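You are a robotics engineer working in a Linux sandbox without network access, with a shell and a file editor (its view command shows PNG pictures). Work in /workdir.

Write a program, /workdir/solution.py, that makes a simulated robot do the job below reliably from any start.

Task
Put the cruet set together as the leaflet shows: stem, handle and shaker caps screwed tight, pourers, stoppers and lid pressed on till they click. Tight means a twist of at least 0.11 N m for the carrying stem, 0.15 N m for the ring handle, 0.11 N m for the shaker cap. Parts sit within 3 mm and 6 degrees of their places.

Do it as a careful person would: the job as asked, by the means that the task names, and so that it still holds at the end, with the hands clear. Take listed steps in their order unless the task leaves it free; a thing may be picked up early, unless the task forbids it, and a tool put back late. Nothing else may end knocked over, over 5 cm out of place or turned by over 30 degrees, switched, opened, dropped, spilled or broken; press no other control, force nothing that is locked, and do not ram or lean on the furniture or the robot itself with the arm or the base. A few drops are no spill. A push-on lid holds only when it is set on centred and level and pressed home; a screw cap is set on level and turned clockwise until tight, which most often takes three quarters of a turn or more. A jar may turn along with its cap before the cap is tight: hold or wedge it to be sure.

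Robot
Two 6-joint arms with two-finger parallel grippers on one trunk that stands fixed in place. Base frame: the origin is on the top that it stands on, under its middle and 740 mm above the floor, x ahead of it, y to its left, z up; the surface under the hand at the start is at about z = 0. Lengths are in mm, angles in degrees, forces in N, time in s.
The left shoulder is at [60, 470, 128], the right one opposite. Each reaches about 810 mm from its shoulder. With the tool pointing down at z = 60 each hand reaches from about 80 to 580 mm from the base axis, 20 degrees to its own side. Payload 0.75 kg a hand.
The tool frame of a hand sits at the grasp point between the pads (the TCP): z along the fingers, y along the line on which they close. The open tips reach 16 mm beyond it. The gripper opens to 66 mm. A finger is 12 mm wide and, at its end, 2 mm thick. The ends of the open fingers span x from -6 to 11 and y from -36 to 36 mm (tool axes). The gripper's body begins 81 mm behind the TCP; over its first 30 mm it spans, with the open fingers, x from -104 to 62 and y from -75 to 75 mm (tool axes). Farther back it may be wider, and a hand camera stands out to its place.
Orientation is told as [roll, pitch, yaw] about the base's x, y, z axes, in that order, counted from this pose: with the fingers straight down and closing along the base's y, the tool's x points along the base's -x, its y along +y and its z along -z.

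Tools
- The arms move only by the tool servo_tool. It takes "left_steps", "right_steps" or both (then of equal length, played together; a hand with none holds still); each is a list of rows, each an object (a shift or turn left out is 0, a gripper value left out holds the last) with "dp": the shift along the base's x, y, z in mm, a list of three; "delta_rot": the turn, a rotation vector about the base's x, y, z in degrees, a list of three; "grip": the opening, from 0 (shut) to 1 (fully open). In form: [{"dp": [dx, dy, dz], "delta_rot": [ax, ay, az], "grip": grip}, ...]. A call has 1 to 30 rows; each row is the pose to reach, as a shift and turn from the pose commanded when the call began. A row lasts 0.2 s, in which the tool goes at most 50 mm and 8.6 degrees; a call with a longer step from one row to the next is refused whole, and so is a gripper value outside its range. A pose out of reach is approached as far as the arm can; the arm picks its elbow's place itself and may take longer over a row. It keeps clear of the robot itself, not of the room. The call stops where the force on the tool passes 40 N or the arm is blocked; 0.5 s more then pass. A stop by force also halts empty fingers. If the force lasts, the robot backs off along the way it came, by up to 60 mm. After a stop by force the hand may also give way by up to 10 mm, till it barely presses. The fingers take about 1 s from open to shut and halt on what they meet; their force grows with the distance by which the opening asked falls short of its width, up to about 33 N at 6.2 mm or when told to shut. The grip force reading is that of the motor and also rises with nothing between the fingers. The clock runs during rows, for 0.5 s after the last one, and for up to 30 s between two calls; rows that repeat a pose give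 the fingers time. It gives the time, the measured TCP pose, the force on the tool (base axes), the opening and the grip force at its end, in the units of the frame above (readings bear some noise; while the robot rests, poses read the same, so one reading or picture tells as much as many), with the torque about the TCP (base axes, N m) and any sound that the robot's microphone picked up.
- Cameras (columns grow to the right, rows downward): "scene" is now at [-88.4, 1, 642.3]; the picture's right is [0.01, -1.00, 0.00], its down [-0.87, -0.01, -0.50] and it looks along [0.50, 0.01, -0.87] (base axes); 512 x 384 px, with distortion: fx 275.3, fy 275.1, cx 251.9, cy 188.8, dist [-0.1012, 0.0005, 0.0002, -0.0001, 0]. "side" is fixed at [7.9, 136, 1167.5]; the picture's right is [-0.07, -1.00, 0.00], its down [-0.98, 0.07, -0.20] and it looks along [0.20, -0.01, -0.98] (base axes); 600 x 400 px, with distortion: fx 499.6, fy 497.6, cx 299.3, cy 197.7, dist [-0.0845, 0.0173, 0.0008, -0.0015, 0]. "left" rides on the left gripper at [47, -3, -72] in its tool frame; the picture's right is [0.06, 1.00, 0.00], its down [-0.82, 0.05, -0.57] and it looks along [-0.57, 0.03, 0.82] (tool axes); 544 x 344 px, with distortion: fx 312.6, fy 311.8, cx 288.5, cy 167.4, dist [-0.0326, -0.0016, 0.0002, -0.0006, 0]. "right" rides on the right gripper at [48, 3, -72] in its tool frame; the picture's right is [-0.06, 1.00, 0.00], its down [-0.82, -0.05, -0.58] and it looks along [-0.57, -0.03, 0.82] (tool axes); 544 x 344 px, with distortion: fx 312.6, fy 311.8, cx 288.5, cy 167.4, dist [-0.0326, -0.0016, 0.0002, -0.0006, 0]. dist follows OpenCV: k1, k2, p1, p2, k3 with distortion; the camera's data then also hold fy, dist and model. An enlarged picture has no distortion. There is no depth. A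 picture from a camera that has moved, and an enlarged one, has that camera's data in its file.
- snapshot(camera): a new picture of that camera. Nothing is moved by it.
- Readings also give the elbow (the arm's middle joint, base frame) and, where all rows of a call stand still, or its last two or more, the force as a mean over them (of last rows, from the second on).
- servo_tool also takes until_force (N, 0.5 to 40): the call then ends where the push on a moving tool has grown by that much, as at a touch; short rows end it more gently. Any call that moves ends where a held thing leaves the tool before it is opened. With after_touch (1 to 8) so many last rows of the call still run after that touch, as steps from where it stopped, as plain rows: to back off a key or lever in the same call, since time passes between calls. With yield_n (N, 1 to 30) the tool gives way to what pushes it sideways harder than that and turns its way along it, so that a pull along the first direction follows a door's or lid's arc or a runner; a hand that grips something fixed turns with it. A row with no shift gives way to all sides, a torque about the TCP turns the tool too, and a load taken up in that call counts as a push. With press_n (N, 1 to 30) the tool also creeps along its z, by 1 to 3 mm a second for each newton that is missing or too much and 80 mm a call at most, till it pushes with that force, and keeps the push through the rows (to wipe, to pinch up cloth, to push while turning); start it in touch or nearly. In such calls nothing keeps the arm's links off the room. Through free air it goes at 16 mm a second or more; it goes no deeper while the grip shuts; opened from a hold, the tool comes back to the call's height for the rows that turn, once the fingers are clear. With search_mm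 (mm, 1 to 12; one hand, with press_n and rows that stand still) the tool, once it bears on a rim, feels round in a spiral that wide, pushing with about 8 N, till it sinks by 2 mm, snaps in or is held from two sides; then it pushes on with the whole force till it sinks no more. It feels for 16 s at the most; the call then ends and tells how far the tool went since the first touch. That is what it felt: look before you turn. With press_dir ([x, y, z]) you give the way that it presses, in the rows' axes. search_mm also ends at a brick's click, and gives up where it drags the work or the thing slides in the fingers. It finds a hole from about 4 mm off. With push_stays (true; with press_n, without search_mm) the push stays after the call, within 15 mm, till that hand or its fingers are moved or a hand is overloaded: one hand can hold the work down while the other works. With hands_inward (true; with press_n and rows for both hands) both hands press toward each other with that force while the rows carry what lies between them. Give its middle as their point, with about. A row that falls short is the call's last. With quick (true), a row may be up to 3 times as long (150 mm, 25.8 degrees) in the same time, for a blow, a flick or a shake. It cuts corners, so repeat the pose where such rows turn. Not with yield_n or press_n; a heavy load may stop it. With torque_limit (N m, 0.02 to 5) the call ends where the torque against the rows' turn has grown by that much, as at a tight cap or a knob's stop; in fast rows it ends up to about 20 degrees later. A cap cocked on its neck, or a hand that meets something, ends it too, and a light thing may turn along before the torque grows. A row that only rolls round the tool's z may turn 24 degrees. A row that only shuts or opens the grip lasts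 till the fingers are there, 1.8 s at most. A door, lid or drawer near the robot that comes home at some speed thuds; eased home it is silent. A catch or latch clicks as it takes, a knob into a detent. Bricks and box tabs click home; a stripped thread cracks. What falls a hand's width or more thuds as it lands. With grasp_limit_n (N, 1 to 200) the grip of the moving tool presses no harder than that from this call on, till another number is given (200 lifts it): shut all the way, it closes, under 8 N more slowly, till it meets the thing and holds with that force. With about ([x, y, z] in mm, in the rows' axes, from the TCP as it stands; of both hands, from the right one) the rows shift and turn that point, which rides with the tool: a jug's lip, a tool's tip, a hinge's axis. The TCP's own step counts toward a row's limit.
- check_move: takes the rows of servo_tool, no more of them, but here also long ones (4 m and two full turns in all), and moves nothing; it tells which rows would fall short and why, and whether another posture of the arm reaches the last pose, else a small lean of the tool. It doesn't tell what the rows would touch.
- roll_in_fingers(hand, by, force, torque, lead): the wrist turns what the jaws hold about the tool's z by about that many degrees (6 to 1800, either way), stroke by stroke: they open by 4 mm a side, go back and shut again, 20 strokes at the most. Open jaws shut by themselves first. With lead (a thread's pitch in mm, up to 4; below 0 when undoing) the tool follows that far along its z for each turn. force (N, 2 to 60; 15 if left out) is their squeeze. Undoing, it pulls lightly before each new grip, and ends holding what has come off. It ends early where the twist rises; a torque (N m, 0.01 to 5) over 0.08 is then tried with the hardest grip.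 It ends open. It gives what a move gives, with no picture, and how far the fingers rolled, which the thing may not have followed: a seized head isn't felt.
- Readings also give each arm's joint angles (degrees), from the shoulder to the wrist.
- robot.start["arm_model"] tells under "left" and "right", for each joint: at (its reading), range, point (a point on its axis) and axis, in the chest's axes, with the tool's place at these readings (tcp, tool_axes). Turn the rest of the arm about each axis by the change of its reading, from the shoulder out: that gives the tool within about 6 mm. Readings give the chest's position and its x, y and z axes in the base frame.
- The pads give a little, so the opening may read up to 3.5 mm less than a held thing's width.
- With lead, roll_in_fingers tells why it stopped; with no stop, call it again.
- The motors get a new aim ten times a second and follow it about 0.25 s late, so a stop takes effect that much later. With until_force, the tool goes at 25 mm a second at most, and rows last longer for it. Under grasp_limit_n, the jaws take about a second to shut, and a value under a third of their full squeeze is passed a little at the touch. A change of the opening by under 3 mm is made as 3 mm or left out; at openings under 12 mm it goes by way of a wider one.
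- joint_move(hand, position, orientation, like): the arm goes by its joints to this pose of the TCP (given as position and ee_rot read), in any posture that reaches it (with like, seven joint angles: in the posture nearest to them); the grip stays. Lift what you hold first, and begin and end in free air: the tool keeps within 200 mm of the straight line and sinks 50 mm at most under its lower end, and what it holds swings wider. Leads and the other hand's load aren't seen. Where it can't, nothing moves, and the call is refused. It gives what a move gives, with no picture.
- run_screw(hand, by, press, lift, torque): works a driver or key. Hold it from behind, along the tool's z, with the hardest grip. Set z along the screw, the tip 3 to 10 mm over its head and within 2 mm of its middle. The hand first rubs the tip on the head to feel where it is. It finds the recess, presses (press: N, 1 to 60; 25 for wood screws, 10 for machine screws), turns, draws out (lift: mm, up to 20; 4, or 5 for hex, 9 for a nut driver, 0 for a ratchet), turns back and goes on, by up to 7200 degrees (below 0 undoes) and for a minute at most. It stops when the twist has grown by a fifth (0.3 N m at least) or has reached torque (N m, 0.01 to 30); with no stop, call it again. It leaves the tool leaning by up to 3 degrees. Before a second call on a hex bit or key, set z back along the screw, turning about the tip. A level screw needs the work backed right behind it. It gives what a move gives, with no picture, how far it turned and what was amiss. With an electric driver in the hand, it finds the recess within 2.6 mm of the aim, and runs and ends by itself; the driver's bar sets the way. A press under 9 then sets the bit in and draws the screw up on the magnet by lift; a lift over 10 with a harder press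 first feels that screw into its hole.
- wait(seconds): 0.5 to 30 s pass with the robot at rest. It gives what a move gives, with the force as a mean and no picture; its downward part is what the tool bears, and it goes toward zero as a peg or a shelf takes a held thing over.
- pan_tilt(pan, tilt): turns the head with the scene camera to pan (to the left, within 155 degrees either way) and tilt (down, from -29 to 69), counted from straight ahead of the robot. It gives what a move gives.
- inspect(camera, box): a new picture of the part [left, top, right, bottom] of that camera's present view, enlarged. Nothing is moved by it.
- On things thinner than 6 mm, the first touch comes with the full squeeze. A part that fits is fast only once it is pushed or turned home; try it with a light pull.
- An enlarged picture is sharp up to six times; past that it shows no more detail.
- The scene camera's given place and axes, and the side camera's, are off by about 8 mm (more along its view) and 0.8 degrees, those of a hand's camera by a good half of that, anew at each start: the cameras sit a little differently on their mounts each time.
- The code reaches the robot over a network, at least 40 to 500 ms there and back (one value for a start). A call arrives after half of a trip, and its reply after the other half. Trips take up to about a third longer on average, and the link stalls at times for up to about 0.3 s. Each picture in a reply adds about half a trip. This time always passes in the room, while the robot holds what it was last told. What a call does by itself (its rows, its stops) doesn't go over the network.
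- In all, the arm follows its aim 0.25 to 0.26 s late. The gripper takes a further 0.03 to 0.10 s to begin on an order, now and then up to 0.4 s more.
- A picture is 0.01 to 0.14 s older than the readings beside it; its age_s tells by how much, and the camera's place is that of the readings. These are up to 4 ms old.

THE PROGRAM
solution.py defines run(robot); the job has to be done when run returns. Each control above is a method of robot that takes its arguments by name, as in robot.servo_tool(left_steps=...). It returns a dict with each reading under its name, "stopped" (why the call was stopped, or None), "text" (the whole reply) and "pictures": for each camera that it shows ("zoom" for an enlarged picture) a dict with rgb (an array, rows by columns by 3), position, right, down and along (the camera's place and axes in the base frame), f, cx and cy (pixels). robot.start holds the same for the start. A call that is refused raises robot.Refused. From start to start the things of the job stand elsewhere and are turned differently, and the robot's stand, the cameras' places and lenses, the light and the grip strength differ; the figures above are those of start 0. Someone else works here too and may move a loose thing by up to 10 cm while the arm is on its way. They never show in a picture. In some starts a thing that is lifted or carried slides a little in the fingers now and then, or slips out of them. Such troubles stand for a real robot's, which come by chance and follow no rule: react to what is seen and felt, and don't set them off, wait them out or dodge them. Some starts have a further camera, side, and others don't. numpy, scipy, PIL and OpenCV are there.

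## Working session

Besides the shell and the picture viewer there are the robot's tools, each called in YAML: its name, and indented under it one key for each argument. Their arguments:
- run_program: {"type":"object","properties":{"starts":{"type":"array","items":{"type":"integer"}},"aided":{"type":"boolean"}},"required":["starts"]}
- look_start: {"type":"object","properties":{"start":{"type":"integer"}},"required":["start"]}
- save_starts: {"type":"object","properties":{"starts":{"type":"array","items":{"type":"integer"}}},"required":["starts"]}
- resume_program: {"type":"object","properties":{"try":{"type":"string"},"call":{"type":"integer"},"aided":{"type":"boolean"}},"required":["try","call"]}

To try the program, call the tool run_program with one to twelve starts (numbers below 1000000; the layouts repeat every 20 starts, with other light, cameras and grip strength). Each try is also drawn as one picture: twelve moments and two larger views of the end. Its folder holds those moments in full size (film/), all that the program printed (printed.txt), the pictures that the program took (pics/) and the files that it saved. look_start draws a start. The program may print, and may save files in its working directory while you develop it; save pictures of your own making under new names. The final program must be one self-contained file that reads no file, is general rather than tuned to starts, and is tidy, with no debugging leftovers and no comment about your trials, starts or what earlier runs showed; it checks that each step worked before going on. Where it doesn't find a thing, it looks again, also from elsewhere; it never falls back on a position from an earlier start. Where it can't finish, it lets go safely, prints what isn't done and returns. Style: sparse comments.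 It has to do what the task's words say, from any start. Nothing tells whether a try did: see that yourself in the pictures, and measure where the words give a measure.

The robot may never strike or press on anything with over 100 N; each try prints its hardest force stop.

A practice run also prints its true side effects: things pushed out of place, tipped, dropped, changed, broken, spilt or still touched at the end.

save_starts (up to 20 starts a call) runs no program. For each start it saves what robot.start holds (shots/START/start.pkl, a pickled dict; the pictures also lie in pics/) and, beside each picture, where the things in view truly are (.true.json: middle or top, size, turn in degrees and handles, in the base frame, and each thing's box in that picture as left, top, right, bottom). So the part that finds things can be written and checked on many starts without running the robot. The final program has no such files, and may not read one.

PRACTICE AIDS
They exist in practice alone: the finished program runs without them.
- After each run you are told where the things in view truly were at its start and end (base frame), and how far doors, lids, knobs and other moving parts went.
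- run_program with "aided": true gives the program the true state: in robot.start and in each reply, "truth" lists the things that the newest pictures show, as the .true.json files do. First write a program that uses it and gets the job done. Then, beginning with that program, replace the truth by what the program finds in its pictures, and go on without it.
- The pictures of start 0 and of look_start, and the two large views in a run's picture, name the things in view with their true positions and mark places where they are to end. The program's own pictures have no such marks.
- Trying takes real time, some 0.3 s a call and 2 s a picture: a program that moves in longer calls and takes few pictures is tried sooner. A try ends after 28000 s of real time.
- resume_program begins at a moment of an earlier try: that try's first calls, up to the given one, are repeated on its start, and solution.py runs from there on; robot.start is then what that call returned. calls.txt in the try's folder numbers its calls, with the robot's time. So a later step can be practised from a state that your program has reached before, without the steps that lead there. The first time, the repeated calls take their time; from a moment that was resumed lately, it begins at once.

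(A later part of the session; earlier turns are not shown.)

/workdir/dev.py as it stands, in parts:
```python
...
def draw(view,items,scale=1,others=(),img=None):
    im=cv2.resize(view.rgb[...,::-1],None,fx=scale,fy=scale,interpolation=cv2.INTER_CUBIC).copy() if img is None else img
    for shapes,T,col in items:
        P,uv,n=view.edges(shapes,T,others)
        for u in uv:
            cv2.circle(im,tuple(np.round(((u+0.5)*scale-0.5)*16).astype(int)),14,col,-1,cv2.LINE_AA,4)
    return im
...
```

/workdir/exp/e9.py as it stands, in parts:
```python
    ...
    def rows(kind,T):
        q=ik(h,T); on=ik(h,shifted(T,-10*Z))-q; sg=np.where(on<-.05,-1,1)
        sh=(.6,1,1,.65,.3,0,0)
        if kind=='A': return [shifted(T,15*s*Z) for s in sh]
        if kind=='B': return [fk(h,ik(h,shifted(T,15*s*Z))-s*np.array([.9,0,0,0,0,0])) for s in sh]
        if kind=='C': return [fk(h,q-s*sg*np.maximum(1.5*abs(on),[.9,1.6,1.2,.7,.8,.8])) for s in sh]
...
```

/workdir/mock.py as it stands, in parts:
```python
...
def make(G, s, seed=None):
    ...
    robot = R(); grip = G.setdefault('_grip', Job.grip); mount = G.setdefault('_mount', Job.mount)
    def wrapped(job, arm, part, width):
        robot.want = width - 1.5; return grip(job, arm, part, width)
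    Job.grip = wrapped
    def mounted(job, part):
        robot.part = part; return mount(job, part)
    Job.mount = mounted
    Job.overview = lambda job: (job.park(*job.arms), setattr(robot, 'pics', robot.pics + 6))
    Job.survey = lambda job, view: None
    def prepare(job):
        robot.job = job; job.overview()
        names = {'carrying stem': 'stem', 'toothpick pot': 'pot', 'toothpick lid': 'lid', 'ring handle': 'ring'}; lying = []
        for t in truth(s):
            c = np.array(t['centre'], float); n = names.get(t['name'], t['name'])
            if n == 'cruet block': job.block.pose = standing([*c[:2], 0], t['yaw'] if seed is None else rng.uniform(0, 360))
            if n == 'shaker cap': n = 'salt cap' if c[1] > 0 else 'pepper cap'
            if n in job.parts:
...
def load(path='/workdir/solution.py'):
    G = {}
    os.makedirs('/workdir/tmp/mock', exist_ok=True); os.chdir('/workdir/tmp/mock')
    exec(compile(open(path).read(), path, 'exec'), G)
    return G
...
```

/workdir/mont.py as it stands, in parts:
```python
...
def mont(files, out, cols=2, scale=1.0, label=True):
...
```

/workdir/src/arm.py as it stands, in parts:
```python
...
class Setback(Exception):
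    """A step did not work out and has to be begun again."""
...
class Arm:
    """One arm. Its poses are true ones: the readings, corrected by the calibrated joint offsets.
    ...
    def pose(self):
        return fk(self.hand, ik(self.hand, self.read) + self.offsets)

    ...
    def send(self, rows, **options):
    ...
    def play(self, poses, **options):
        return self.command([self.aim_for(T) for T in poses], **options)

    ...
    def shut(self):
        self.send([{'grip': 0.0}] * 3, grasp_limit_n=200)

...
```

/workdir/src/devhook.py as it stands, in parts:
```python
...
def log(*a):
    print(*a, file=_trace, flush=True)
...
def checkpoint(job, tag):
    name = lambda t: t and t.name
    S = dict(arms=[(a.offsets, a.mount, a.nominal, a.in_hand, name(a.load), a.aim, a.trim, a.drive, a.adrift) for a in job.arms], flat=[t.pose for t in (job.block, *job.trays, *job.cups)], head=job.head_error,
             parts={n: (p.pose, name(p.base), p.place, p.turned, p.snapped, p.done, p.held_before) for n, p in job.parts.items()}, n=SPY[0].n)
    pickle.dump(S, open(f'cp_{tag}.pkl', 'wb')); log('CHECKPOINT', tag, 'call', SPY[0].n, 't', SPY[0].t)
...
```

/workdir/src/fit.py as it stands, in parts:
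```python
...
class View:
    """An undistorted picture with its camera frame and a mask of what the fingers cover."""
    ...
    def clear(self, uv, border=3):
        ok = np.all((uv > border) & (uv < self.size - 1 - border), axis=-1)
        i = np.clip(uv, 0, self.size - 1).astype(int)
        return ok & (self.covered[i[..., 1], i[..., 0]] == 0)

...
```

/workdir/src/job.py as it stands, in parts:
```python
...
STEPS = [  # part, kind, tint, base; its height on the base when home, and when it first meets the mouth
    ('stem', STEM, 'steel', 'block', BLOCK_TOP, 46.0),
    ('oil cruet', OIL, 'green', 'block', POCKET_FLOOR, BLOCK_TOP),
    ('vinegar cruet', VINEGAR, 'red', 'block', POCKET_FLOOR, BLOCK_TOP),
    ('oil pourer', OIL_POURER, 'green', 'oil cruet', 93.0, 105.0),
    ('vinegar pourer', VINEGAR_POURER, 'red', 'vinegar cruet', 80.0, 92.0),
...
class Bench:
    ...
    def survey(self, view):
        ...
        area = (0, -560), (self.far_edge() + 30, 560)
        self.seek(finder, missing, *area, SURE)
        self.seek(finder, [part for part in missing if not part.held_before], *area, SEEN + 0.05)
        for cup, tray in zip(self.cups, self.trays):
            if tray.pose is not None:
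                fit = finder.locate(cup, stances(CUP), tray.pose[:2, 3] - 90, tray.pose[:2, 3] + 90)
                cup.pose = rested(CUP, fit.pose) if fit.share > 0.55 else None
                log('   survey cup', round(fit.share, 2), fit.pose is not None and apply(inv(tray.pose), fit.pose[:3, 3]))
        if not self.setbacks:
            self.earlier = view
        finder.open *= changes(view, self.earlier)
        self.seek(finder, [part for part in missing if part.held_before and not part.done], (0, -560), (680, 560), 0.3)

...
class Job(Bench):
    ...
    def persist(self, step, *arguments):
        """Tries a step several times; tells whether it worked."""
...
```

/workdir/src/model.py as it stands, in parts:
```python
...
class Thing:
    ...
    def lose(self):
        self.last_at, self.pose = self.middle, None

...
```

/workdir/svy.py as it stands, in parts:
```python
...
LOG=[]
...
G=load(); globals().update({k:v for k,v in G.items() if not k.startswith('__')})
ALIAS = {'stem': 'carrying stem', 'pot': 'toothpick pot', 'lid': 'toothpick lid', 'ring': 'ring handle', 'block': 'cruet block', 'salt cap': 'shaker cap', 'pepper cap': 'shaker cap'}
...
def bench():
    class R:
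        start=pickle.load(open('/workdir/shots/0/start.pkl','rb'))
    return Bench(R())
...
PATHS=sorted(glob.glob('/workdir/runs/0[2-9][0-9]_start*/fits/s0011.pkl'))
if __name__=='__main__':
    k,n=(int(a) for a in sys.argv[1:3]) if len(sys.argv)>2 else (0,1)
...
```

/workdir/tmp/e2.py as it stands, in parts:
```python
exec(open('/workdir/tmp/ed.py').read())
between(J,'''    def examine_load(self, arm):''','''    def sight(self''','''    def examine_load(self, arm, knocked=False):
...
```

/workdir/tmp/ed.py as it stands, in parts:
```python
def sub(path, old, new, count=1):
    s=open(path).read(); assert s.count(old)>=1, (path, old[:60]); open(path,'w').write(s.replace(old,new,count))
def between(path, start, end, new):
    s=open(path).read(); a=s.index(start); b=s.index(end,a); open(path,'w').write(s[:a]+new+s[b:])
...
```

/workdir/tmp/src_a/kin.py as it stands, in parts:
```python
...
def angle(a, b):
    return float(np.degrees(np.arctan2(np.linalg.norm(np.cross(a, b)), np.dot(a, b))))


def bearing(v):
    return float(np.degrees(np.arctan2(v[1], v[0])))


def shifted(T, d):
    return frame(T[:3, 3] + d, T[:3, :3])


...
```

```bash
cd /workdir && cat > tmp/x.py <<'E'
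exec(open('/workdir/tmp/ed.py').read())
sub(J,'''        if not self.setbacks:
            self.earlier = view
''','''        self.earlier = self.earlier if self.earlier and self.setbacks else view
''')
E
python3 - < tmp/x.py; cat > exp/drop.py <<'E'

_start = int(os.getcwd().split('start')[-1])
_rng = np.random.default_rng(_start)
DROPS = {s[0] for s in STEPS} if 1000 <= _start < 2000 else set()
log('DROPS', DROPS)
_follow, _send = Arm.follow, Arm.send
def follow(self, postures):
    if self.load and self.load.name in DROPS:
        DROPS.discard(self.load.name)
        part, self.load = self.load, None
        path = [T for a, b in zip(postures, postures[1:]) for T in between(self.hand, a, b, 38.0, 7.5)]
        n = int(_rng.integers(4, 10))
        wide = min(1.0, (self.width + 14) / 66)
        self.send = lambda rows, **o: _send(self, rows[:-3] + [dict(r, grip=wide) for r in rows[-3:]], **o)
        try: self.play(path[:n])
        finally: del self.send
        part.pose = self.pose @ self.in_hand
        log('DROP', part.name, n, part.pose[:3, 3])
        part.lose()
        self.send([{'grip': 1.0}] * 8)
        self.play([shifted(self.pose, k * 20 * Z) for k in range(1, 6)])
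        self.shut()
        raise Setback(f'the {part.name} has slipped out of the fingers')
    _follow(self, postures)
Arm.follow = follow
if DROPS:
    def assemble(self):
        for part in list(self.parts.values()):
            if part.seat.base is self.block or part.seat.base.done:
                checkpoint(self, part.name.replace(' ', '_'))
                if not self.persist(self.mount, part):
                    log('FAILED', part.name)
                    self.persist(self.withdraw, False)
                    if part.pose is None: del self.parts[part.name]
    Job.assemble = assemble
E
python3 build.py src/devhook.py && sed -i 's/^    Job.survey = lambda job, view: None/    Job.survey = lambda job, view: None; Job.study = lambda job, part: None/' mock.py && (K=0 python3 - < tmp/m.py > tmp/m0.txt 2>&1 & K=1 python3 - < tmp/m.py > tmp/m1.txt 2>&1; wait); cut -c1-150 tmp/m0.txt tmp/m1.txt | head -50; python3 build.py src/devhook.py exp/drop.py
```

```text
2123 lines
0 None t=990 calls=547 pics=227 cpu=12 salt shaker(l,30) 9; SCREW salt cap 7.0 r lean -8 [170]; SCREW pepper cap 7.5 r lean -8 [170]
2 None t=1007 calls=561 pics=232 cpu=26 oil pourer(l,90) 13 ends VIA [417. 222.] (direct 28.5); vinegar stopper(r,88) 9; SCREW salt cap 7.8 l lean -8 
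4 None t=975 calls=552 pics=234 cpu=10 SCREW salt cap 7.4 l lean -8 [170]; SCREW pepper cap 6.9 r lean -8 [200]; ring(r,15) 8; SCREW ring 15.6 r lean 
6 None t=951 calls=528 pics=226 cpu=9 SCREW salt cap 7.5 l lean -8 [160]; SCREW pepper cap 6.7 r lean -8 [200]
8 None t=1010 calls=547 pics=226 cpu=10 vinegar stopper(r,93) 9; SCREW salt cap 7.4 r lean 8 [170]; SCREW pepper cap 7.0 r lean 8 [180]
10 None t=1024 calls=549 pics=230 cpu=14 vinegar pourer(r,73) 8; vinegar stopper(r,83) 12; salt shaker(l,15) 14  VIA [200. 180.] (direct 15.0); pepper
12 None t=953 calls=527 pics=226 cpu=9 SCREW salt cap 7.2 l lean -8 [170]; SCREW pepper cap 6.8 r lean -8 [200]
14 None t=977 calls=535 pics=225 cpu=30 oil pourer(l,68) 8; vinegar pourer(r,63) 14; salt shaker(l,30) 9; SCREW salt cap 7.4 r lean -8 [160]; SCREW pe
16 None t=1050 calls=576 pics=235 cpu=32 oil stopper(l,90) 13 ends VIA [298. 389.] (direct 98.7); vinegar stopper(r,90) 10  VIA [ 338. -349.] (direct 
18 None t=1021 calls=551 pics=230 cpu=14 vinegar pourer(r,63) 12; SCREW salt cap 7.3 r lean -8 [170]; SCREW pepper cap 7.4 r lean -8 [180]; ring(r,15)
1 None t=966 calls=535 pics=226 cpu=9 vinegar stopper(r,83) 13; SCREW salt cap 7.4 l lean -8 [170]; SCREW pepper cap 6.7 r lean -8 [200]
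3 None t=1035 calls=548 pics=229 cpu=14 vinegar pourer(r,68) 11; vinegar stopper(r,83) 12; salt shaker(l,15) 14  VIA [200. 180.] (direct 15.7); SCREW 
5 None t=1031 calls=560 pics=228 cpu=12 oil stopper(l,88) 12; SCREW salt cap 7.1 r lean -8 [170]; SCREW pepper cap 7.7 r lean -8 [160]
7 None t=967 calls=528 pics=225 cpu=10 vinegar pourer(r,73) 8; vinegar stopper(r,78) 7; SCREW salt cap 7.5 l lean -8 [170]; SCREW pepper cap 6.6 r lea
9 None t=1013 calls=563 pics=234 cpu=19 vinegar pourer(r,90) 9  VIA [ 246. -168.] (direct 15.1); salt shaker(l,0) 15  VIA [200. 120.] (direct 15.7); S
11 None t=1015 calls=557 pics=231 cpu=15 vinegar stopper(r,90) 10  VIA [ 318. -349.] (direct 14.0); SCREW salt cap 7.4 l lean -8 [170]; SCREW pepper c
13 None t=1046 calls=586 pics=239 cpu=36 oil pourer(l,90) 13 ends VIA [297. 382.] (direct 45.9); vinegar stopper(r,90) 10  VIA [ 198. -111.] (direct 1
15 None t=1066 calls=579 pics=238 cpu=34 oil pourer(l,90) 16  VIA [389. 376.] (direct 19.7); vinegar stopper(r,93) 10; pepper shaker(r,5) 10  VIA [100
17 None t=967 calls=534 pics=225 cpu=9 SCREW salt cap 7.7 l lean -8 [160]; SCREW pepper cap 6.7 r lean -8 [210]
19 None t=955 calls=532 pics=226 cpu=9 SCREW salt cap 7.5 l lean -8 [170]; SCREW pepper cap 6.6 r lean -8 [200]
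2158 lines
```

run_program:
  starts: [1000,1003,1009,1016]
  aided: true

```text
start 1000: the program ran to its end; ended at 5396 s after 3147 calls; force stops 0; side effects: none; picture: runs/031_start1000/film.png
truly, at the start (base frame, mm): cruet block middle [259.0, -60.0, 23.0], turned 4.0 degrees; oil cruet middle [357.0, 249.0, 57.0], turned -87.0 degrees; vinegar cruet middle [376.0, -329.0, 50.0], turned -82.0 degrees; salt shaker middle [197.0, 257.0, 35.0], turned -87.0 degrees; pepper shaker middle [220.0, -367.0, 35.0], turned -82.0 degrees; toothpick pot middle [203.0, 135.0, 39.0], turned -87.0 degrees; carrying stem middle [377.0, 145.0, 69.0], turned -87.0 degrees; ring handle middle [377.0, -228.0, 34.0], turned -82.0 degrees; oil pourer middle [277.0, 260.0, 24.0], turned -87.0 degrees; oil stopper middle [280.0, 200.0, 15.0], turned -87.0 degrees; vinegar pourer middle [277.0, -315.0, 17.0], turned -122.0 degrees; vinegar stopper middle [320.0, -310.0, 12.0], turned 105.0 degrees; shaker cap middle [200.0, 197.0, 11.0], turned -87.0 degrees; shaker cap middle [212.0, -308.0, 11.0], turned -82.0 degrees; toothpick lid middle [203.0, -247.0, 14.0], turned -82.0 degrees; orange t-shirt middle [573.0, -140.0, 32.0], its own corners (two of the hem, then the upper outer ends) [[494.0, -145.0, 1.0], [566.0, -137.0, 1.0], [622.0, -239.0, 1.0], [518.0, -64.0, 1.0]], the middle of its top edge [657.0, -163.0, 5.0], 21% lying open
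truly, at the end (base frame, mm): cruet block middle [259.0, -59.0, 23.0], turned 5.0 degrees; oil cruet middle [194.0, -29.0, 66.0], turned 53.0 degrees; vinegar cruet middle [319.0, -17.0, 59.0], turned 45.0 degrees; salt shaker middle [196.0, -98.0, 44.0], turned 2.0 degrees; pepper shaker middle [328.0, -87.0, 44.0], turned -87.0 degrees; toothpick pot middle [262.0, -92.0, 48.0], turned -21.0 degrees; carrying stem middle [256.0, -23.0, 100.0], turned 110.0 degrees; ring handle middle [256.0, -23.0, 185.0], turned 0.0 degrees; oil pourer middle [194.0, -29.0, 125.0], turned 92.0 degrees; oil stopper middle [194.0, -29.0, 140.0], turned 50.0 degrees; vinegar pourer middle [319.0, -17.0, 112.0], turned 122.0 degrees; vinegar stopper middle [319.0, -17.0, 127.0], turned -115.0 degrees; shaker cap middle [196.0, -98.0, 72.0], turned 110.0 degrees; shaker cap middle [328.0, -87.0, 72.0], turned 64.0 degrees; toothpick lid middle [241.0, -258.0, 14.0], turned 61.0 degrees; parts tray middle [295.0, -296.0, 9.0], turned -82.0 degrees
Setback: the stem has slipped out of the fingers
Setback: the oil cruet has slipped out of the fingers
Setback: the vinegar cruet has slipped out of the fingers
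Setback: the oil pourer has slipped out of the fingers
Setback: the vinegar pourer has slipped out of the fingers
Setback: the oil stopper has slipped out of the fingers
Setback: the vinegar stopper has slipped out of the fingers
Setback: the salt shaker has slipped out of the fingers
Setback: the pepper shaker has slipped out of the fingers
Setback: the salt cap has slipped out of the fingers
Setback: the pepper cap has slipped out of the fingers
Setback: the pot has slipped out of the fingers
Setback: the lid has slipped out of the fingers
Setback: the lid does not go into its place
Setback: the lid does not go into its place
Setback: the lid does not go into its place
Setback: the lid does not go into its place
Setback: the lid does not go into its place
Setback: the lid does not go into its place
Setback: the lid does not go into its place
Setback: the lid does not go into its place
Setback: the ring has slipped out of the fingers
Not done: lid

start 1003: the program ran to its end; ended at 4894 s after 3310 calls; force stops 0; side effects: none; picture: runs/031_start1003/film.png
truly, at the start (base frame, mm): cruet block middle [169.0, 15.0, 23.0], turned -89.0 degrees; oil cruet middle [265.0, 267.0, 57.0], turned -113.0 degrees; vinegar cruet middle [259.0, -272.0, 50.0], turned -88.0 degrees; salt shaker middle [95.0, 310.0, 35.0], turned -90.0 degrees; pepper shaker middle [100.0, -293.0, 35.0], turned -88.0 degrees; toothpick pot middle [95.0, 188.0, 39.0], turned -90.0 degrees; carrying stem middle [270.0, 190.0, 69.0], turned -90.0 degrees; ring handle middle [270.0, -172.0, 34.0], turned -88.0 degrees; oil pourer middle [175.0, 310.0, 24.0], turned -90.0 degrees; oil stopper middle [147.0, 235.0, 12.0], turned 145.0 degrees; vinegar pourer middle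 [187.0, -264.0, 17.0], turned 7.0 degrees; vinegar stopper middle [200.0, -222.0, 12.0], turned -67.0 degrees; shaker cap middle [95.0, 250.0, 11.0], turned -90.0 degrees; shaker cap middle [97.0, -233.0, 11.0], turned -88.0 degrees; toothpick lid middle [95.0, -171.0, 14.0], turned -88.0 degrees; leaflet middle [456.0, 317.0, 133.0], turned -96.0 degrees
truly, at the end (base frame, mm): cruet block middle [169.0, 17.0, 23.0], turned -89.0 degrees; oil cruet middle [204.0, 80.0, 66.0], turned -162.0 degrees; vinegar cruet middle [207.0, -45.0, 59.0], turned 36.0 degrees; salt shaker middle [135.0, 82.0, 44.0], turned 179.0 degrees; pepper shaker middle [138.0, -50.0, 44.0], turned -1.0 degrees; toothpick pot middle [136.0, 17.0, 48.0], turned -79.0 degrees; carrying stem middle [205.0, 17.0, 100.0], turned -158.0 degrees; ring handle middle [205.0, 17.0, 185.0], turned 18.0 degrees; oil pourer middle [204.0, 80.0, 125.0], turned 101.0 degrees; oil stopper middle [204.0, 80.0, 140.0], turned 71.0 degrees; vinegar pourer middle [207.0, -45.0, 112.0], turned -119.0 degrees; vinegar stopper middle [207.0, -45.0, 127.0], turned 41.0 degrees; shaker cap middle [135.0, 82.0, 72.0], turned 79.0 degrees; shaker cap middle [138.0, -50.0, 72.0], turned -39.0 degrees; toothpick lid middle [205.0, -160.0, 14.0], turned 158.0 degrees; leaflet middle [456.0, 317.0, 133.0], turned -96.0 degrees
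Setback: the stem has slipped out of the fingers
Setback: the stem has shifted too far in the fingers
Setback: the stem cannot be brought to its place as it is held
Setback: the oil cruet has slipped out of the fingers
Setback: the vinegar cruet has slipped out of the fingers
Setback: the oil pourer has slipped out of the fingers
Setback: the vinegar pourer has slipped out of the fingers
Setback: the oil stopper has slipped out of the fingers
Setback: the vinegar stopper has slipped out of the fingers
Setback: the salt shaker has slipped out of the fingers
Setback: the salt shaker has shifted too far in the fingers
Setback: the salt shaker has shifted too far in the fingers
Setback: the pepper shaker has slipped out of the fingers
Setback: the salt cap has slipped out of the fingers
Setback: the pepper cap has slipped out of the fingers
Setback: the pot has slipped out of the fingers
Setback: the lid has slipped out of the fingers
Setback: the lid does not go into its place
Setback: the lid has shifted too far in the fingers
Setback: the lid does not go into its place
Setback: the lid does not go into its place
Setback: the lid does not go into its place
Setback: the lid does not go into its place
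Setback: the lid does not go into its place
Setback: the lid does not go into its place
Setback: the ring has slipped out of the fingers
Setback: the ring is not between the fingers
Setback: the fingers do not get down to the ring
Not done: lid

start 1009: the program ran to its end; ended at 5626 s after 2467 calls; force stops 5, the hardest at 43 N; side effects: none; picture: runs/031_start1009/film.png
truly, at the start (base frame, mm): cruet block middle [243.0, -19.0, 23.0], turned 3.0 degrees; oil cruet middle [362.0, 289.0, 57.0], turned -94.0 degrees; vinegar cruet middle [368.0, -295.0, 50.0], turned -90.0 degrees; salt shaker middle [203.0, 315.0, 35.0], turned -94.0 degrees; pepper shaker middle [208.0, -310.0, 35.0], turned -90.0 degrees; toothpick pot middle [195.0, 193.0, 39.0], turned -94.0 degrees; carrying stem middle [370.0, 184.0, 69.0], turned -94.0 degrees; ring handle middle [383.0, -195.0, 34.0], turned -90.0 degrees; oil pourer middle [283.0, 310.0, 24.0], turned -94.0 degrees; oil stopper middle [326.0, 234.0, 12.0], turned -94.0 degrees; vinegar pourer middle [262.0, -319.0, 17.0], turned -64.0 degrees; vinegar stopper middle [288.0, -250.0, 15.0], turned -90.0 degrees; shaker cap middle [199.0, 255.0, 11.0], turned -94.0 degrees; shaker cap middle [208.0, -250.0, 11.0], turned -90.0 degrees; toothpick lid middle [208.0, -188.0, 14.0], turned -90.0 degrees; leaflet middle [564.0, 311.0, 133.0], turned -88.0 degrees
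truly, at the end (base frame, mm): cruet block middle [243.0, -17.0, 23.0], turned 3.0 degrees; oil cruet middle [180.0, 16.0, 66.0], turned 128.0 degrees; vinegar cruet middle [305.0, 23.0, 59.0], turned 72.0 degrees; salt shaker middle [255.0, 343.0, 27.0], turned -94.0 degrees; pepper shaker middle [289.0, -80.0, 66.0], turned 1.0 degrees; toothpick pot middle [245.0, -50.0, 48.0], turned 82.0 degrees; carrying stem middle [241.0, 19.0, 100.0], turned 99.0 degrees; ring handle middle [241.0, 19.0, 185.0], turned 166.0 degrees; oil pourer middle [180.0, 16.0, 125.0], turned 146.0 degrees; oil stopper middle [180.0, 16.0, 140.0], turned -124.0 degrees; vinegar pourer middle [305.0, 23.0, 112.0], turned 49.0 degrees; vinegar stopper middle [305.0, 23.0, 127.0], turned 93.0 degrees; shaker cap middle [197.0, 256.0, 11.0], turned -94.0 degrees; shaker cap middle [310.0, -17.0, 42.0], turned -27.0 degrees; toothpick lid middle [248.0, -46.0, 93.0], turned -84.0 degrees; parts tray middle [283.0, 250.0, 9.0], turned -94.0 degrees
Setback: the stem has slipped out of the fingers
Setback: the stem is not where it was seen
Setback: the stem is not where it was seen
Setback: the stem is not where it was seen
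Setback: the stem has slipped out of the fingers
Setback: the stem is not where it was seen
Setback: the stem is not where it was seen
Setback: the oil cruet has slipped out of the fingers
Setback: the vinegar cruet has slipped out of the fingers
Setback: the oil pourer has slipped out of the fingers
Setback: the vinegar pourer has slipped out of the fingers
Setback: the oil stopper has slipped out of the fingers
Setback: the vinegar stopper has slipped out of the fingers
Setback: the salt shaker has slipped out of the fingers
Setback: the salt shaker is not where it was seen
Setback: the fingers do not get down to the salt shaker
Setback: the left hand was stopped
Setback: the salt shaker is not where it was seen
Setback: the salt shaker is not where it was seen
Setback: the salt shaker is not where it was seen
Setback: the salt shaker is not where it was seen
Setback: the salt shaker is not where it was seen
Setback: the pepper shaker has slipped out of the fingers
Setback: the pepper cap has slipped out of the fingers
Setback: the pepper cap does not go into its place
Setback: the pepper cap does not go into its place
Setback: the pepper cap has shifted too far in the fingers
Setback: the pepper cap cannot be brought to its place as it is held
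Setback: the pepper shaker is not where it was seen
Setback: the pepper cap is not where it was put
Setback: the fingers do not get down to the pepper cap
Setback: the pepper cap is not where it was seen
Setback: the pot has slipped out of the fingers
Setback: the lid has slipped out of the fingers
Setback: the lid has not clicked
Setback: the lid has not clicked
Setback: the lid has not clicked
Setback: the right arm has fallen short
Setback: the lid has not clicked
Setback: the lid has not clicked
Setback: the lid has not clicked
Setback: the lid has not clicked
Setback: the ring has slipped out of the fingers
Not done: salt cap, lid

start 1016: the program ran to its end; ended at 2908 s after 1521 calls; force stops 0; side effects: none; picture: runs/031_start1016/film.png
truly, at the start (base frame, mm): cruet block middle [266.0, -66.0, 23.0], turned -12.0 degrees; oil cruet middle [350.0, 237.0, 57.0], turned -89.0 degrees; vinegar cruet middle [365.0, -341.0, 50.0], turned -87.0 degrees; salt shaker middle [190.0, 250.0, 35.0], turned -89.0 degrees; pepper shaker middle [206.0, -363.0, 35.0], turned -87.0 degrees; toothpick pot middle [191.0, 128.0, 39.0], turned -89.0 degrees; carrying stem middle [366.0, 132.0, 69.0], turned -89.0 degrees; ring handle middle [376.0, -240.0, 34.0], turned -87.0 degrees; oil pourer middle [320.0, 173.0, 17.0], turned -154.0 degrees; oil stopper middle [252.0, 241.0, 12.0], turned 48.0 degrees; vinegar pourer middle [286.0, -360.0, 24.0], turned -87.0 degrees; vinegar stopper middle [280.0, -272.0, 12.0], turned -172.0 degrees; shaker cap middle [190.0, 190.0, 11.0], turned -89.0 degrees; shaker cap middle [203.0, -303.0, 11.0], turned -87.0 degrees; toothpick lid middle [200.0, -241.0, 14.0], turned -87.0 degrees; parts tray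 middle [288.0, -299.0, 9.0], turned -87.0 degrees
truly, at the end (base frame, mm): cruet block middle [266.0, -67.0, 23.0], turned -12.0 degrees; oil cruet middle [211.0, -20.0, 66.0], turned -176.0 degrees; vinegar cruet middle [335.0, -45.0, 59.0], turned 56.0 degrees; salt shaker middle [194.0, -86.0, 44.0], turned -104.0 degrees; pepper shaker middle [207.0, -393.0, 28.0], turned -88.0 degrees; toothpick pot middle [259.0, -99.0, 48.0], turned -91.0 degrees; carrying stem middle [273.0, -32.0, 100.0], turned -177.0 degrees; ring handle middle [273.0, -32.0, 185.0], turned 173.0 degrees; oil pourer middle [211.0, -20.0, 125.0], turned 97.0 degrees; oil stopper middle [211.0, -20.0, 140.0], turned -117.0 degrees; vinegar pourer middle [335.0, -45.0, 112.0], turned -37.0 degrees; vinegar stopper middle [335.0, -45.0, 127.0], turned 156.0 degrees; shaker cap middle [194.0, -86.0, 72.0], turned 136.0 degrees; shaker cap middle [204.0, -301.0, 11.0], turned -88.0 degrees; toothpick lid middle [259.0, -99.0, 85.0], turned 98.0 degrees; parts tray middle [288.0, -298.0, 9.0], turned -88.0 degrees
Setback: the stem has slipped out of the fingers
Setback: the oil cruet has slipped out of the fingers
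Setback: the oil cruet has slipped out of the fingers
Setback: the vinegar cruet has slipped out of the fingers
Setback: the oil pourer has slipped out of the fingers
Setback: the oil pourer is not where it was seen
Setback: the vinegar pourer has slipped out of the fingers
Setback: the oil stopper has slipped out of the fingers
Setback: the vinegar stopper has slipped out of the fingers
Setback: the vinegar stopper is not where it was seen
Setback: the salt shaker has slipped out of the fingers
Setback: the pepper shaker has slipped out of the fingers
Setback: neither arm can bring the pepper shaker to its place
Setback: neither arm can bring the pepper shaker to its place
Setback: neither arm can bring the pepper shaker to its place
Setback: neither arm can bring the pepper shaker to its place
Setback: neither arm can bring the pepper shaker to its place
Setback: neither arm can bring the pepper shaker to its place
Setback: neither arm can bring the pepper shaker to its place
Setback: neither arm can bring the pepper shaker to its place
Setback: the salt cap has slipped out of the fingers
Setback: the pot has slipped out of the fingers
Setback: the lid has slipped out of the fingers
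Setback: the ring has slipped out of the fingers
Setback: the ring has slipped out of the fingers
Not done: pepper shaker, pepper cap
```

```bash
cd /workdir; for s in 1000 1003 1009 1016; do echo == $s; grep "^STUDY" runs/031_start$s/trace.txt | sed 's/STUDY //; s/call //; s/views //; s/<[a-z ]*/</; s/, //g' | awk '{k=$1 $2; c[k]++; if (c[k]<=3) print}' | cut -c1-105; done
```

```text
== 1000
stem 87 [111] 239 1 <366,119 z4-134 y-85 t0 err [ 1.7 -3.2  0.1]>
oil cruet 273 [111] 404 0 <352,196 z4-109 y-119 t0 err [ 2.6 -2.9  0.4]>
vinegar cruet 378 [111] 370 91 <275,-274 z-6-62 y80 t90 err [-2.4 -2.2 -0.1]>
oil pourer 443 [111] 227 64 <265,268 z-6-44 y-59 t63 err [ 1.4 -3.9 -0.8]>
vinegar pourer 547 [111] 242 58 <325,-207 z-7-45 y-11 t58 err [-0.6 -3.9 -0.4]>
oil stopper 644 [111] 166 90 <328,145 z2-22 y-125 t90 err [ 1.  -3.3 -3.8]>
vinegar stopper 764 [111] 174 90 <328,-310 z2-22 y-155 t90 err [-2.1 -5.7 -3.1]>
salt shaker 871 [111] 241 81 <254,187 z4-46 y1 t82 err [ 2.1 -2.9 -1. ]>
pepper shaker 937 [111] 270 90 <339,-359 z4-38 y-9 t90 err [-3.7 -5.7 -1.8]>
salt cap 1002 [111] 197 0 <209,200 z4-19 y-116 t0 err [ 1.1 -2.7 -0.4]>
pepper cap 1117 [111] 201 0 <215,-306 z4-19 y-86 t0 err [-2.7 -1.3 -0.2]>
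pot 1236 [111] 269 100 <166,151 z-3-52 y-137 t82 err [ 1.3 -3.2 -1.9]>
lid 1328 [111] 179 1 <217,-253 z4-23 y-91 t0 err [-2.  -2.  -0.8]>
lid 1742 [111] 179 1 <241,-258 z4-23 y-61 t0 err [-1.4 -2.4 -0.7]>
lid 2347 [111] 176 1 <241,-258 z4-23 y47 t0 err [-1.2 -2.5 -0.8]>
ring 3003 [111] 168 81 <418,-205 z3-31 y-64 t82 err [-0.5 -5.3 -0.1]>
== 1003
stem 86 [111] 86 80 <310,124 z-7-42 y12 t100 err [ 3.7 12.4  1.7]>
stem 184 [111] 245 101 <310,129 z-7-43 y12 t101 err [ 5.7  1.  -1.1]>
oil cruet 347 [111] 378 0 <267,249 z4-109 y-116 t0 err [ 5.1  1.  -0.3]>
vinegar cruet 443 [111] 360 93 <386,-168 z-11-57 y59 t92 err [ 3.  -3.9 -1.2]>
oil pourer 543 [111] 222 64 <159,332 z-3-41 y-29 t64 err [ 4.5  0.1 -1.3]>
vinegar pourer 624 [111] 236 92 <147,-318 z-2-36 y69 t92 err [ 0.7 -0.8 -2.1]>
oil stopper 725 [111] 147 91 <152,228 z2-22 y48 t90 err [ 2.2  0.3 -4.4]>
vinegar stopper 826 [111] 149 89 <245,-252 z1-23 y77 t88 err [ 2.6 -3.5 -3.9]>
salt shaker 912 [111] 285 1 <91,296 z4-66 y-64 t0 err [4.3 0.3 0.2]>
salt shaker 994 [111] 261 1 <196,178 z4-66 y170 t0 err [ 4.5 -0.1 -0.7]>
pepper shaker 1058 [111] 217 88 <150,-261 z4-38 y-168 t90 err [ 1.3 -0.6 -2.7]>
salt cap 1144 [111] 161 0 <101,224 z4-19 y-107 t0 err [ 4.4 -0.2 -0.2]>
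pepper cap 1258 [111] 186 0 <89,-229 z4-19 y-79 t0 err [ 0.8  0.8 -0.2]>
pot 1368 [111] 206 92 <22,82 z-5-37 y-73 t90 err [ 5.3 -1.7 -0.6]>
lid 1460 [111] 179 2 <98,-149 z4-24 y-76 t2 err [ 2.7  1.5 -0.1]>
lid 1831 [111] 182 0 <138,-180 z4-23 y-34 t0 err [ 2.4  0.1 -0.9]>
lid 2446 [111] 182 0 <198,-160 z4-23 y168 t0 err [ 2.4 -0.7 -1. ]>
ring 3090 [111] 117 109 <320,-151 z-9-38 y-52 t108 err [ 0.9  1.7 -2.9]>
ring 3118 [111] 118 109 <325,-155 z-8-37 y-60 t109 err [ 1.4  1.6 -3.1]>
ring 3143 [111] 180 108 <328,-155 z-8-37 y-60 t109 err [ 2.5 -3.7 -2.8]>
== 1009
stem 87 [111] -33 69 <340,80 z-4-76 y-158 t67 err [10.1  3.  -5.8]>
stem 103 [111] -5 75 <340,80 z-4-76 y-158 t67 err [ 6.6 -8.4 -9.6]>
stem 119 [111] -59 85 <340,80 z-4-76 y-158 t67 err [  5.7 -15.9 -24.1]>
stem 135 [111] 185 67 <340,80 z-4-76 y-158 t67 err [6.2 2.9 1.6]>
stem 164 [111] -49 83 <336,80 z-4-75 y-137 t66 err [ 12.5  -0.5 -10.3]>
stem 180 [111] -31 77 <336,80 z-4-75 y-137 t66 err [ 8.7  0.5 -8.9]>
stem 196 [111] 160 67 <336,80 z-4-75 y-137 t66 err [5.9 2.7 0.9]>
oil cruet 334 [111] 318 1 <360,290 z4-109 y-100 t0 err [2.  2.4 2.2]>
vinegar cruet 414 [111] 377 0 <396,-249 z4-96 y-127 t0 err [4.1 1.1 2.9]>
oil pourer 503 [111] 158 64 <225,209 z-6-43 y-42 t64 err [ 2.4  0.1 -0.7]>
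vinegar pourer 591 [111] 245 92 <257,-341 z-3-37 y-141 t92 err [ 3.5  1.9 -0.1]>
oil stopper 684 [111] 157 90 <339,274 z2-22 y154 t90 err [ 1.2  3.3 -1.7]>
vinegar stopper 772 [111] 158 92 <370,-163 z2-22 y94 t90 err [ 6.7 -1.1 -1.9]>
salt shaker 877 [111] -40 89 <253,337 z4-47 y-94 t90 err [-2.   6.4 -6.3]>
salt shaker 891 [111] 40 89 <253,337 z4-47 y-94 t90 err [1.2 0.3 0.9]>
salt shaker 916 [111] -24 89 <255,343 z4-49 y-94 t90 err [-0.3  2.1 -9.7]>
pepper shaker 1012 [111] 315 68 <277,-296 z3-59 y-176 t71 err [ 4.2 -0.1 -0.1]>
pepper cap 1088 [111] 88 2 <263,-183 z4-19 y88 t180 err [5.4 0.7 2.6]>
pepper cap 1513 [111] 99 175 <274,-181 z4-19 y-80 t180 err [4.4 1.1 1.1]>
pepper cap 1653 [111] 135 90 <296,-401 z-4-34 y-30 t90 err [2.5 1.6 1.2]>
pot 1928 [111] 219 89 <326,92 z-6-38 y123 t90 err [5.7 3.6 0.1]>
lid 1993 [111] 78 13 <227,-125 z-3-34 y117 t154 err [ 5.2  0.5 -5.2]>
lid 2175 [111] 138 1 <242,-47 z83-102 y37 t180 err [ 6.   1.7 -6.2]>
ring 2347 [111] 213 1 <383,-196 z4-64 y-93 t0 err [5.1 0.4 1.4]>
== 1016
stem 87 [111] 81 92 <342,54 z-9-39 y148 t98 err [17.1  5.8 -1.3]>
oil cruet 232 [111] 391 0 <347,240 z4-109 y-99 t0 err [ 3.6 -0.2 -1. ]>
oil cruet 261 [111] 373 0 <347,239 z4-109 y-105 t0 err [ 3.9  0.1 -1.1]>
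vinegar cruet 326 [111] 294 109 <461,-328 z-19-70 y-75 t110 err [ 2.6 -2.  -2.3]>
oil pourer 413 [111] -86 65 <388,190 z-7-44 y-44 t63 err [ 4.6 -5.7  5.3]>
oil pourer 427 [111] 267 63 <388,190 z-7-44 y-44 t63 err [ 3.2 -0.1 -2.1]>
vinegar pourer 587 [111] 251 1 <288,-360 z5-42 y-85 t0 err [ 2.6 -2.5 -2.2]>
oil stopper 669 [111] 104 90 <253,340 z-2-18 y-58 t90 err [ 3.4 -0.9 -1.5]>
vinegar stopper 746 [111] 127 91 <285,-284 z2-22 y-101 t90 err [ 4.1 -1.9 -2.4]>
vinegar stopper 765 [111] 130 92 <379,-277 z2-22 y-97 t90 err [ 3.9 -2.9 -3.2]>
salt shaker 864 [111] 191 89 <284,147 z4-38 y63 t90 err [ 2.7 -1.3 -2.5]>
pepper shaker 949 [111] 268 74 <210,-393 z4-53 y-88 t75 err [ 3.1 -1.8 -2.1]>
pepper shaker 963 [111] 292 75 <210,-393 z4-53 y-88 t75 err [ 3.1 -1.9 -1.9]>
pepper shaker 977 [111] 284 75 <210,-393 z4-53 y-88 t75 err [ 2.8 -2.  -1.8]>
salt cap 1085 [111] 166 0 <246,166 z4-19 y-105 t0 err [ 3.  -1.3 -0.4]>
pot 1209 [111] 289 1 <230,105 z4-74 y-101 t0 err [ 3.7 -0.8  0.6]>
lid 1277 [111] 85 93 <241,-381 z-3-44 y-133 t94 err [ 3.4 -2.3 -2. ]>
ring 1356 [111] 237 85 <409,-219 z2-29 y-42 t85 err [ 3.8 -1.8 -1.9]>
ring 1403 [111] 248 96 <306,-233 z-2-24 y12 t97 err [ 4.3 -1.9 -1.4]>
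```

```bash
cd /workdir && cat > stud.py <<'E'
"""offline test of study(): python3 stud.py k n [filter]"""
from svy import *
def loadstudy(path):
    D=pickle.load(open(path,'rb')); views=[]
    for d in D['views']:
        v=View(dict(rgb=cv2.imdecode(d['jpg'],1),f=d['f'],cx=d['centre'][0]+.5,cy=d['centre'][1]+.5),d['camera']); v.covered=cv2.imdecode(d['covered'],0); views.append(v)
    j=bench(); poses={n:T for n,k,T in D['things']}; j.block.pose=poses['block']
    for t,T in zip(j.trays,[T for n,k,T in D['things'] if n=='tray']): t.pose=T
    for t,T in zip(j.cups,[T for n,k,T in D['things'] if n=='cup']): t.pose=T
    for n,p in j.parts.items(): p.pose=poses.get(n)
    p=j.parts[D['name']]; p.held_before=True; j.setbacks=1
    t=min(D['truth'][ALIAS.get(p.name,p.name)],key=lambda t:np.linalg.norm(p.middle-t['centre']))
    return j,p,views,t
def study(path):
    j,p,views,t=loadstudy(path); it=iter(views+[None]*3); j.peer=lambda *a: next(it); t0=time.process_time(); LOG.clear(); G['STUDIED']=lambda *a:''
    try: j.study(p)
    except Setback: return j,p,views,f'LOST {LOG[-1]} true {t["centre"]} t{t["tilt"]}'
    e=p.middle-t['centre']; tilt=angle(p.pose[:3,2],Z); ok=np.linalg.norm(e)<8 and abs(tilt-t['tilt'])<6
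    return j,p,views,f'{"ok" if ok else "OFF"} {LOG[-1]} err {e.round()} tilt {tilt:.0f}/{t["tilt"]} yaw {bearing(p.pose[:,2]):.0f}/{t["yaw"]} cpu {time.process_time()-t0:.0f}'
def sheet_of(items,out,scale=.7,fit=True):
    ims=[]
    for path in items:
        j,p,views,text=study(path) if fit else (*loadstudy(path)[:3],'')
        print(path[14:],text)
        for v in views: ims.append(draw(v,[(p.kind.shapes,p.pose,(255,0,255))] if fit and p.pose is not None else []))
    mont(ims,out,3,scale)
def tp(run,n): return f'/workdir/runs/{run}/fits/t{n:04d}.pkl'
if __name__=='__main__':
    k,n=(int(a) for a in sys.argv[1:3])
    ps=[p for p in sorted(glob.glob('/workdir/runs/0*/fits/t*.pkl')) if len(sys.argv)<4 or re.search(sys.argv[3],p+' '+pickle.load(open(p,'rb'))['name'])]
    for path in ps[k::n]: print(path[14:].replace('_start',' ').replace('/fits/t',' ')[:-4],study(path)[3],flush=True)
E
cat > tmp/x.py <<'E'
from stud import *
sheet_of([tp('031_start1000',1236),tp('031_start1003',1368),tp('031_start1009',1088),tp('031_start1009',1993)],'tmp/a.png',.75,False)
E
python3 - < tmp/x.py
```

```text
031_start1000/fits/t1236.pkl 
031_start1003/fits/t1368.pkl 
031_start1009/fits/t1088.pkl 
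031_start1009/fits/t1993.pkl 
```

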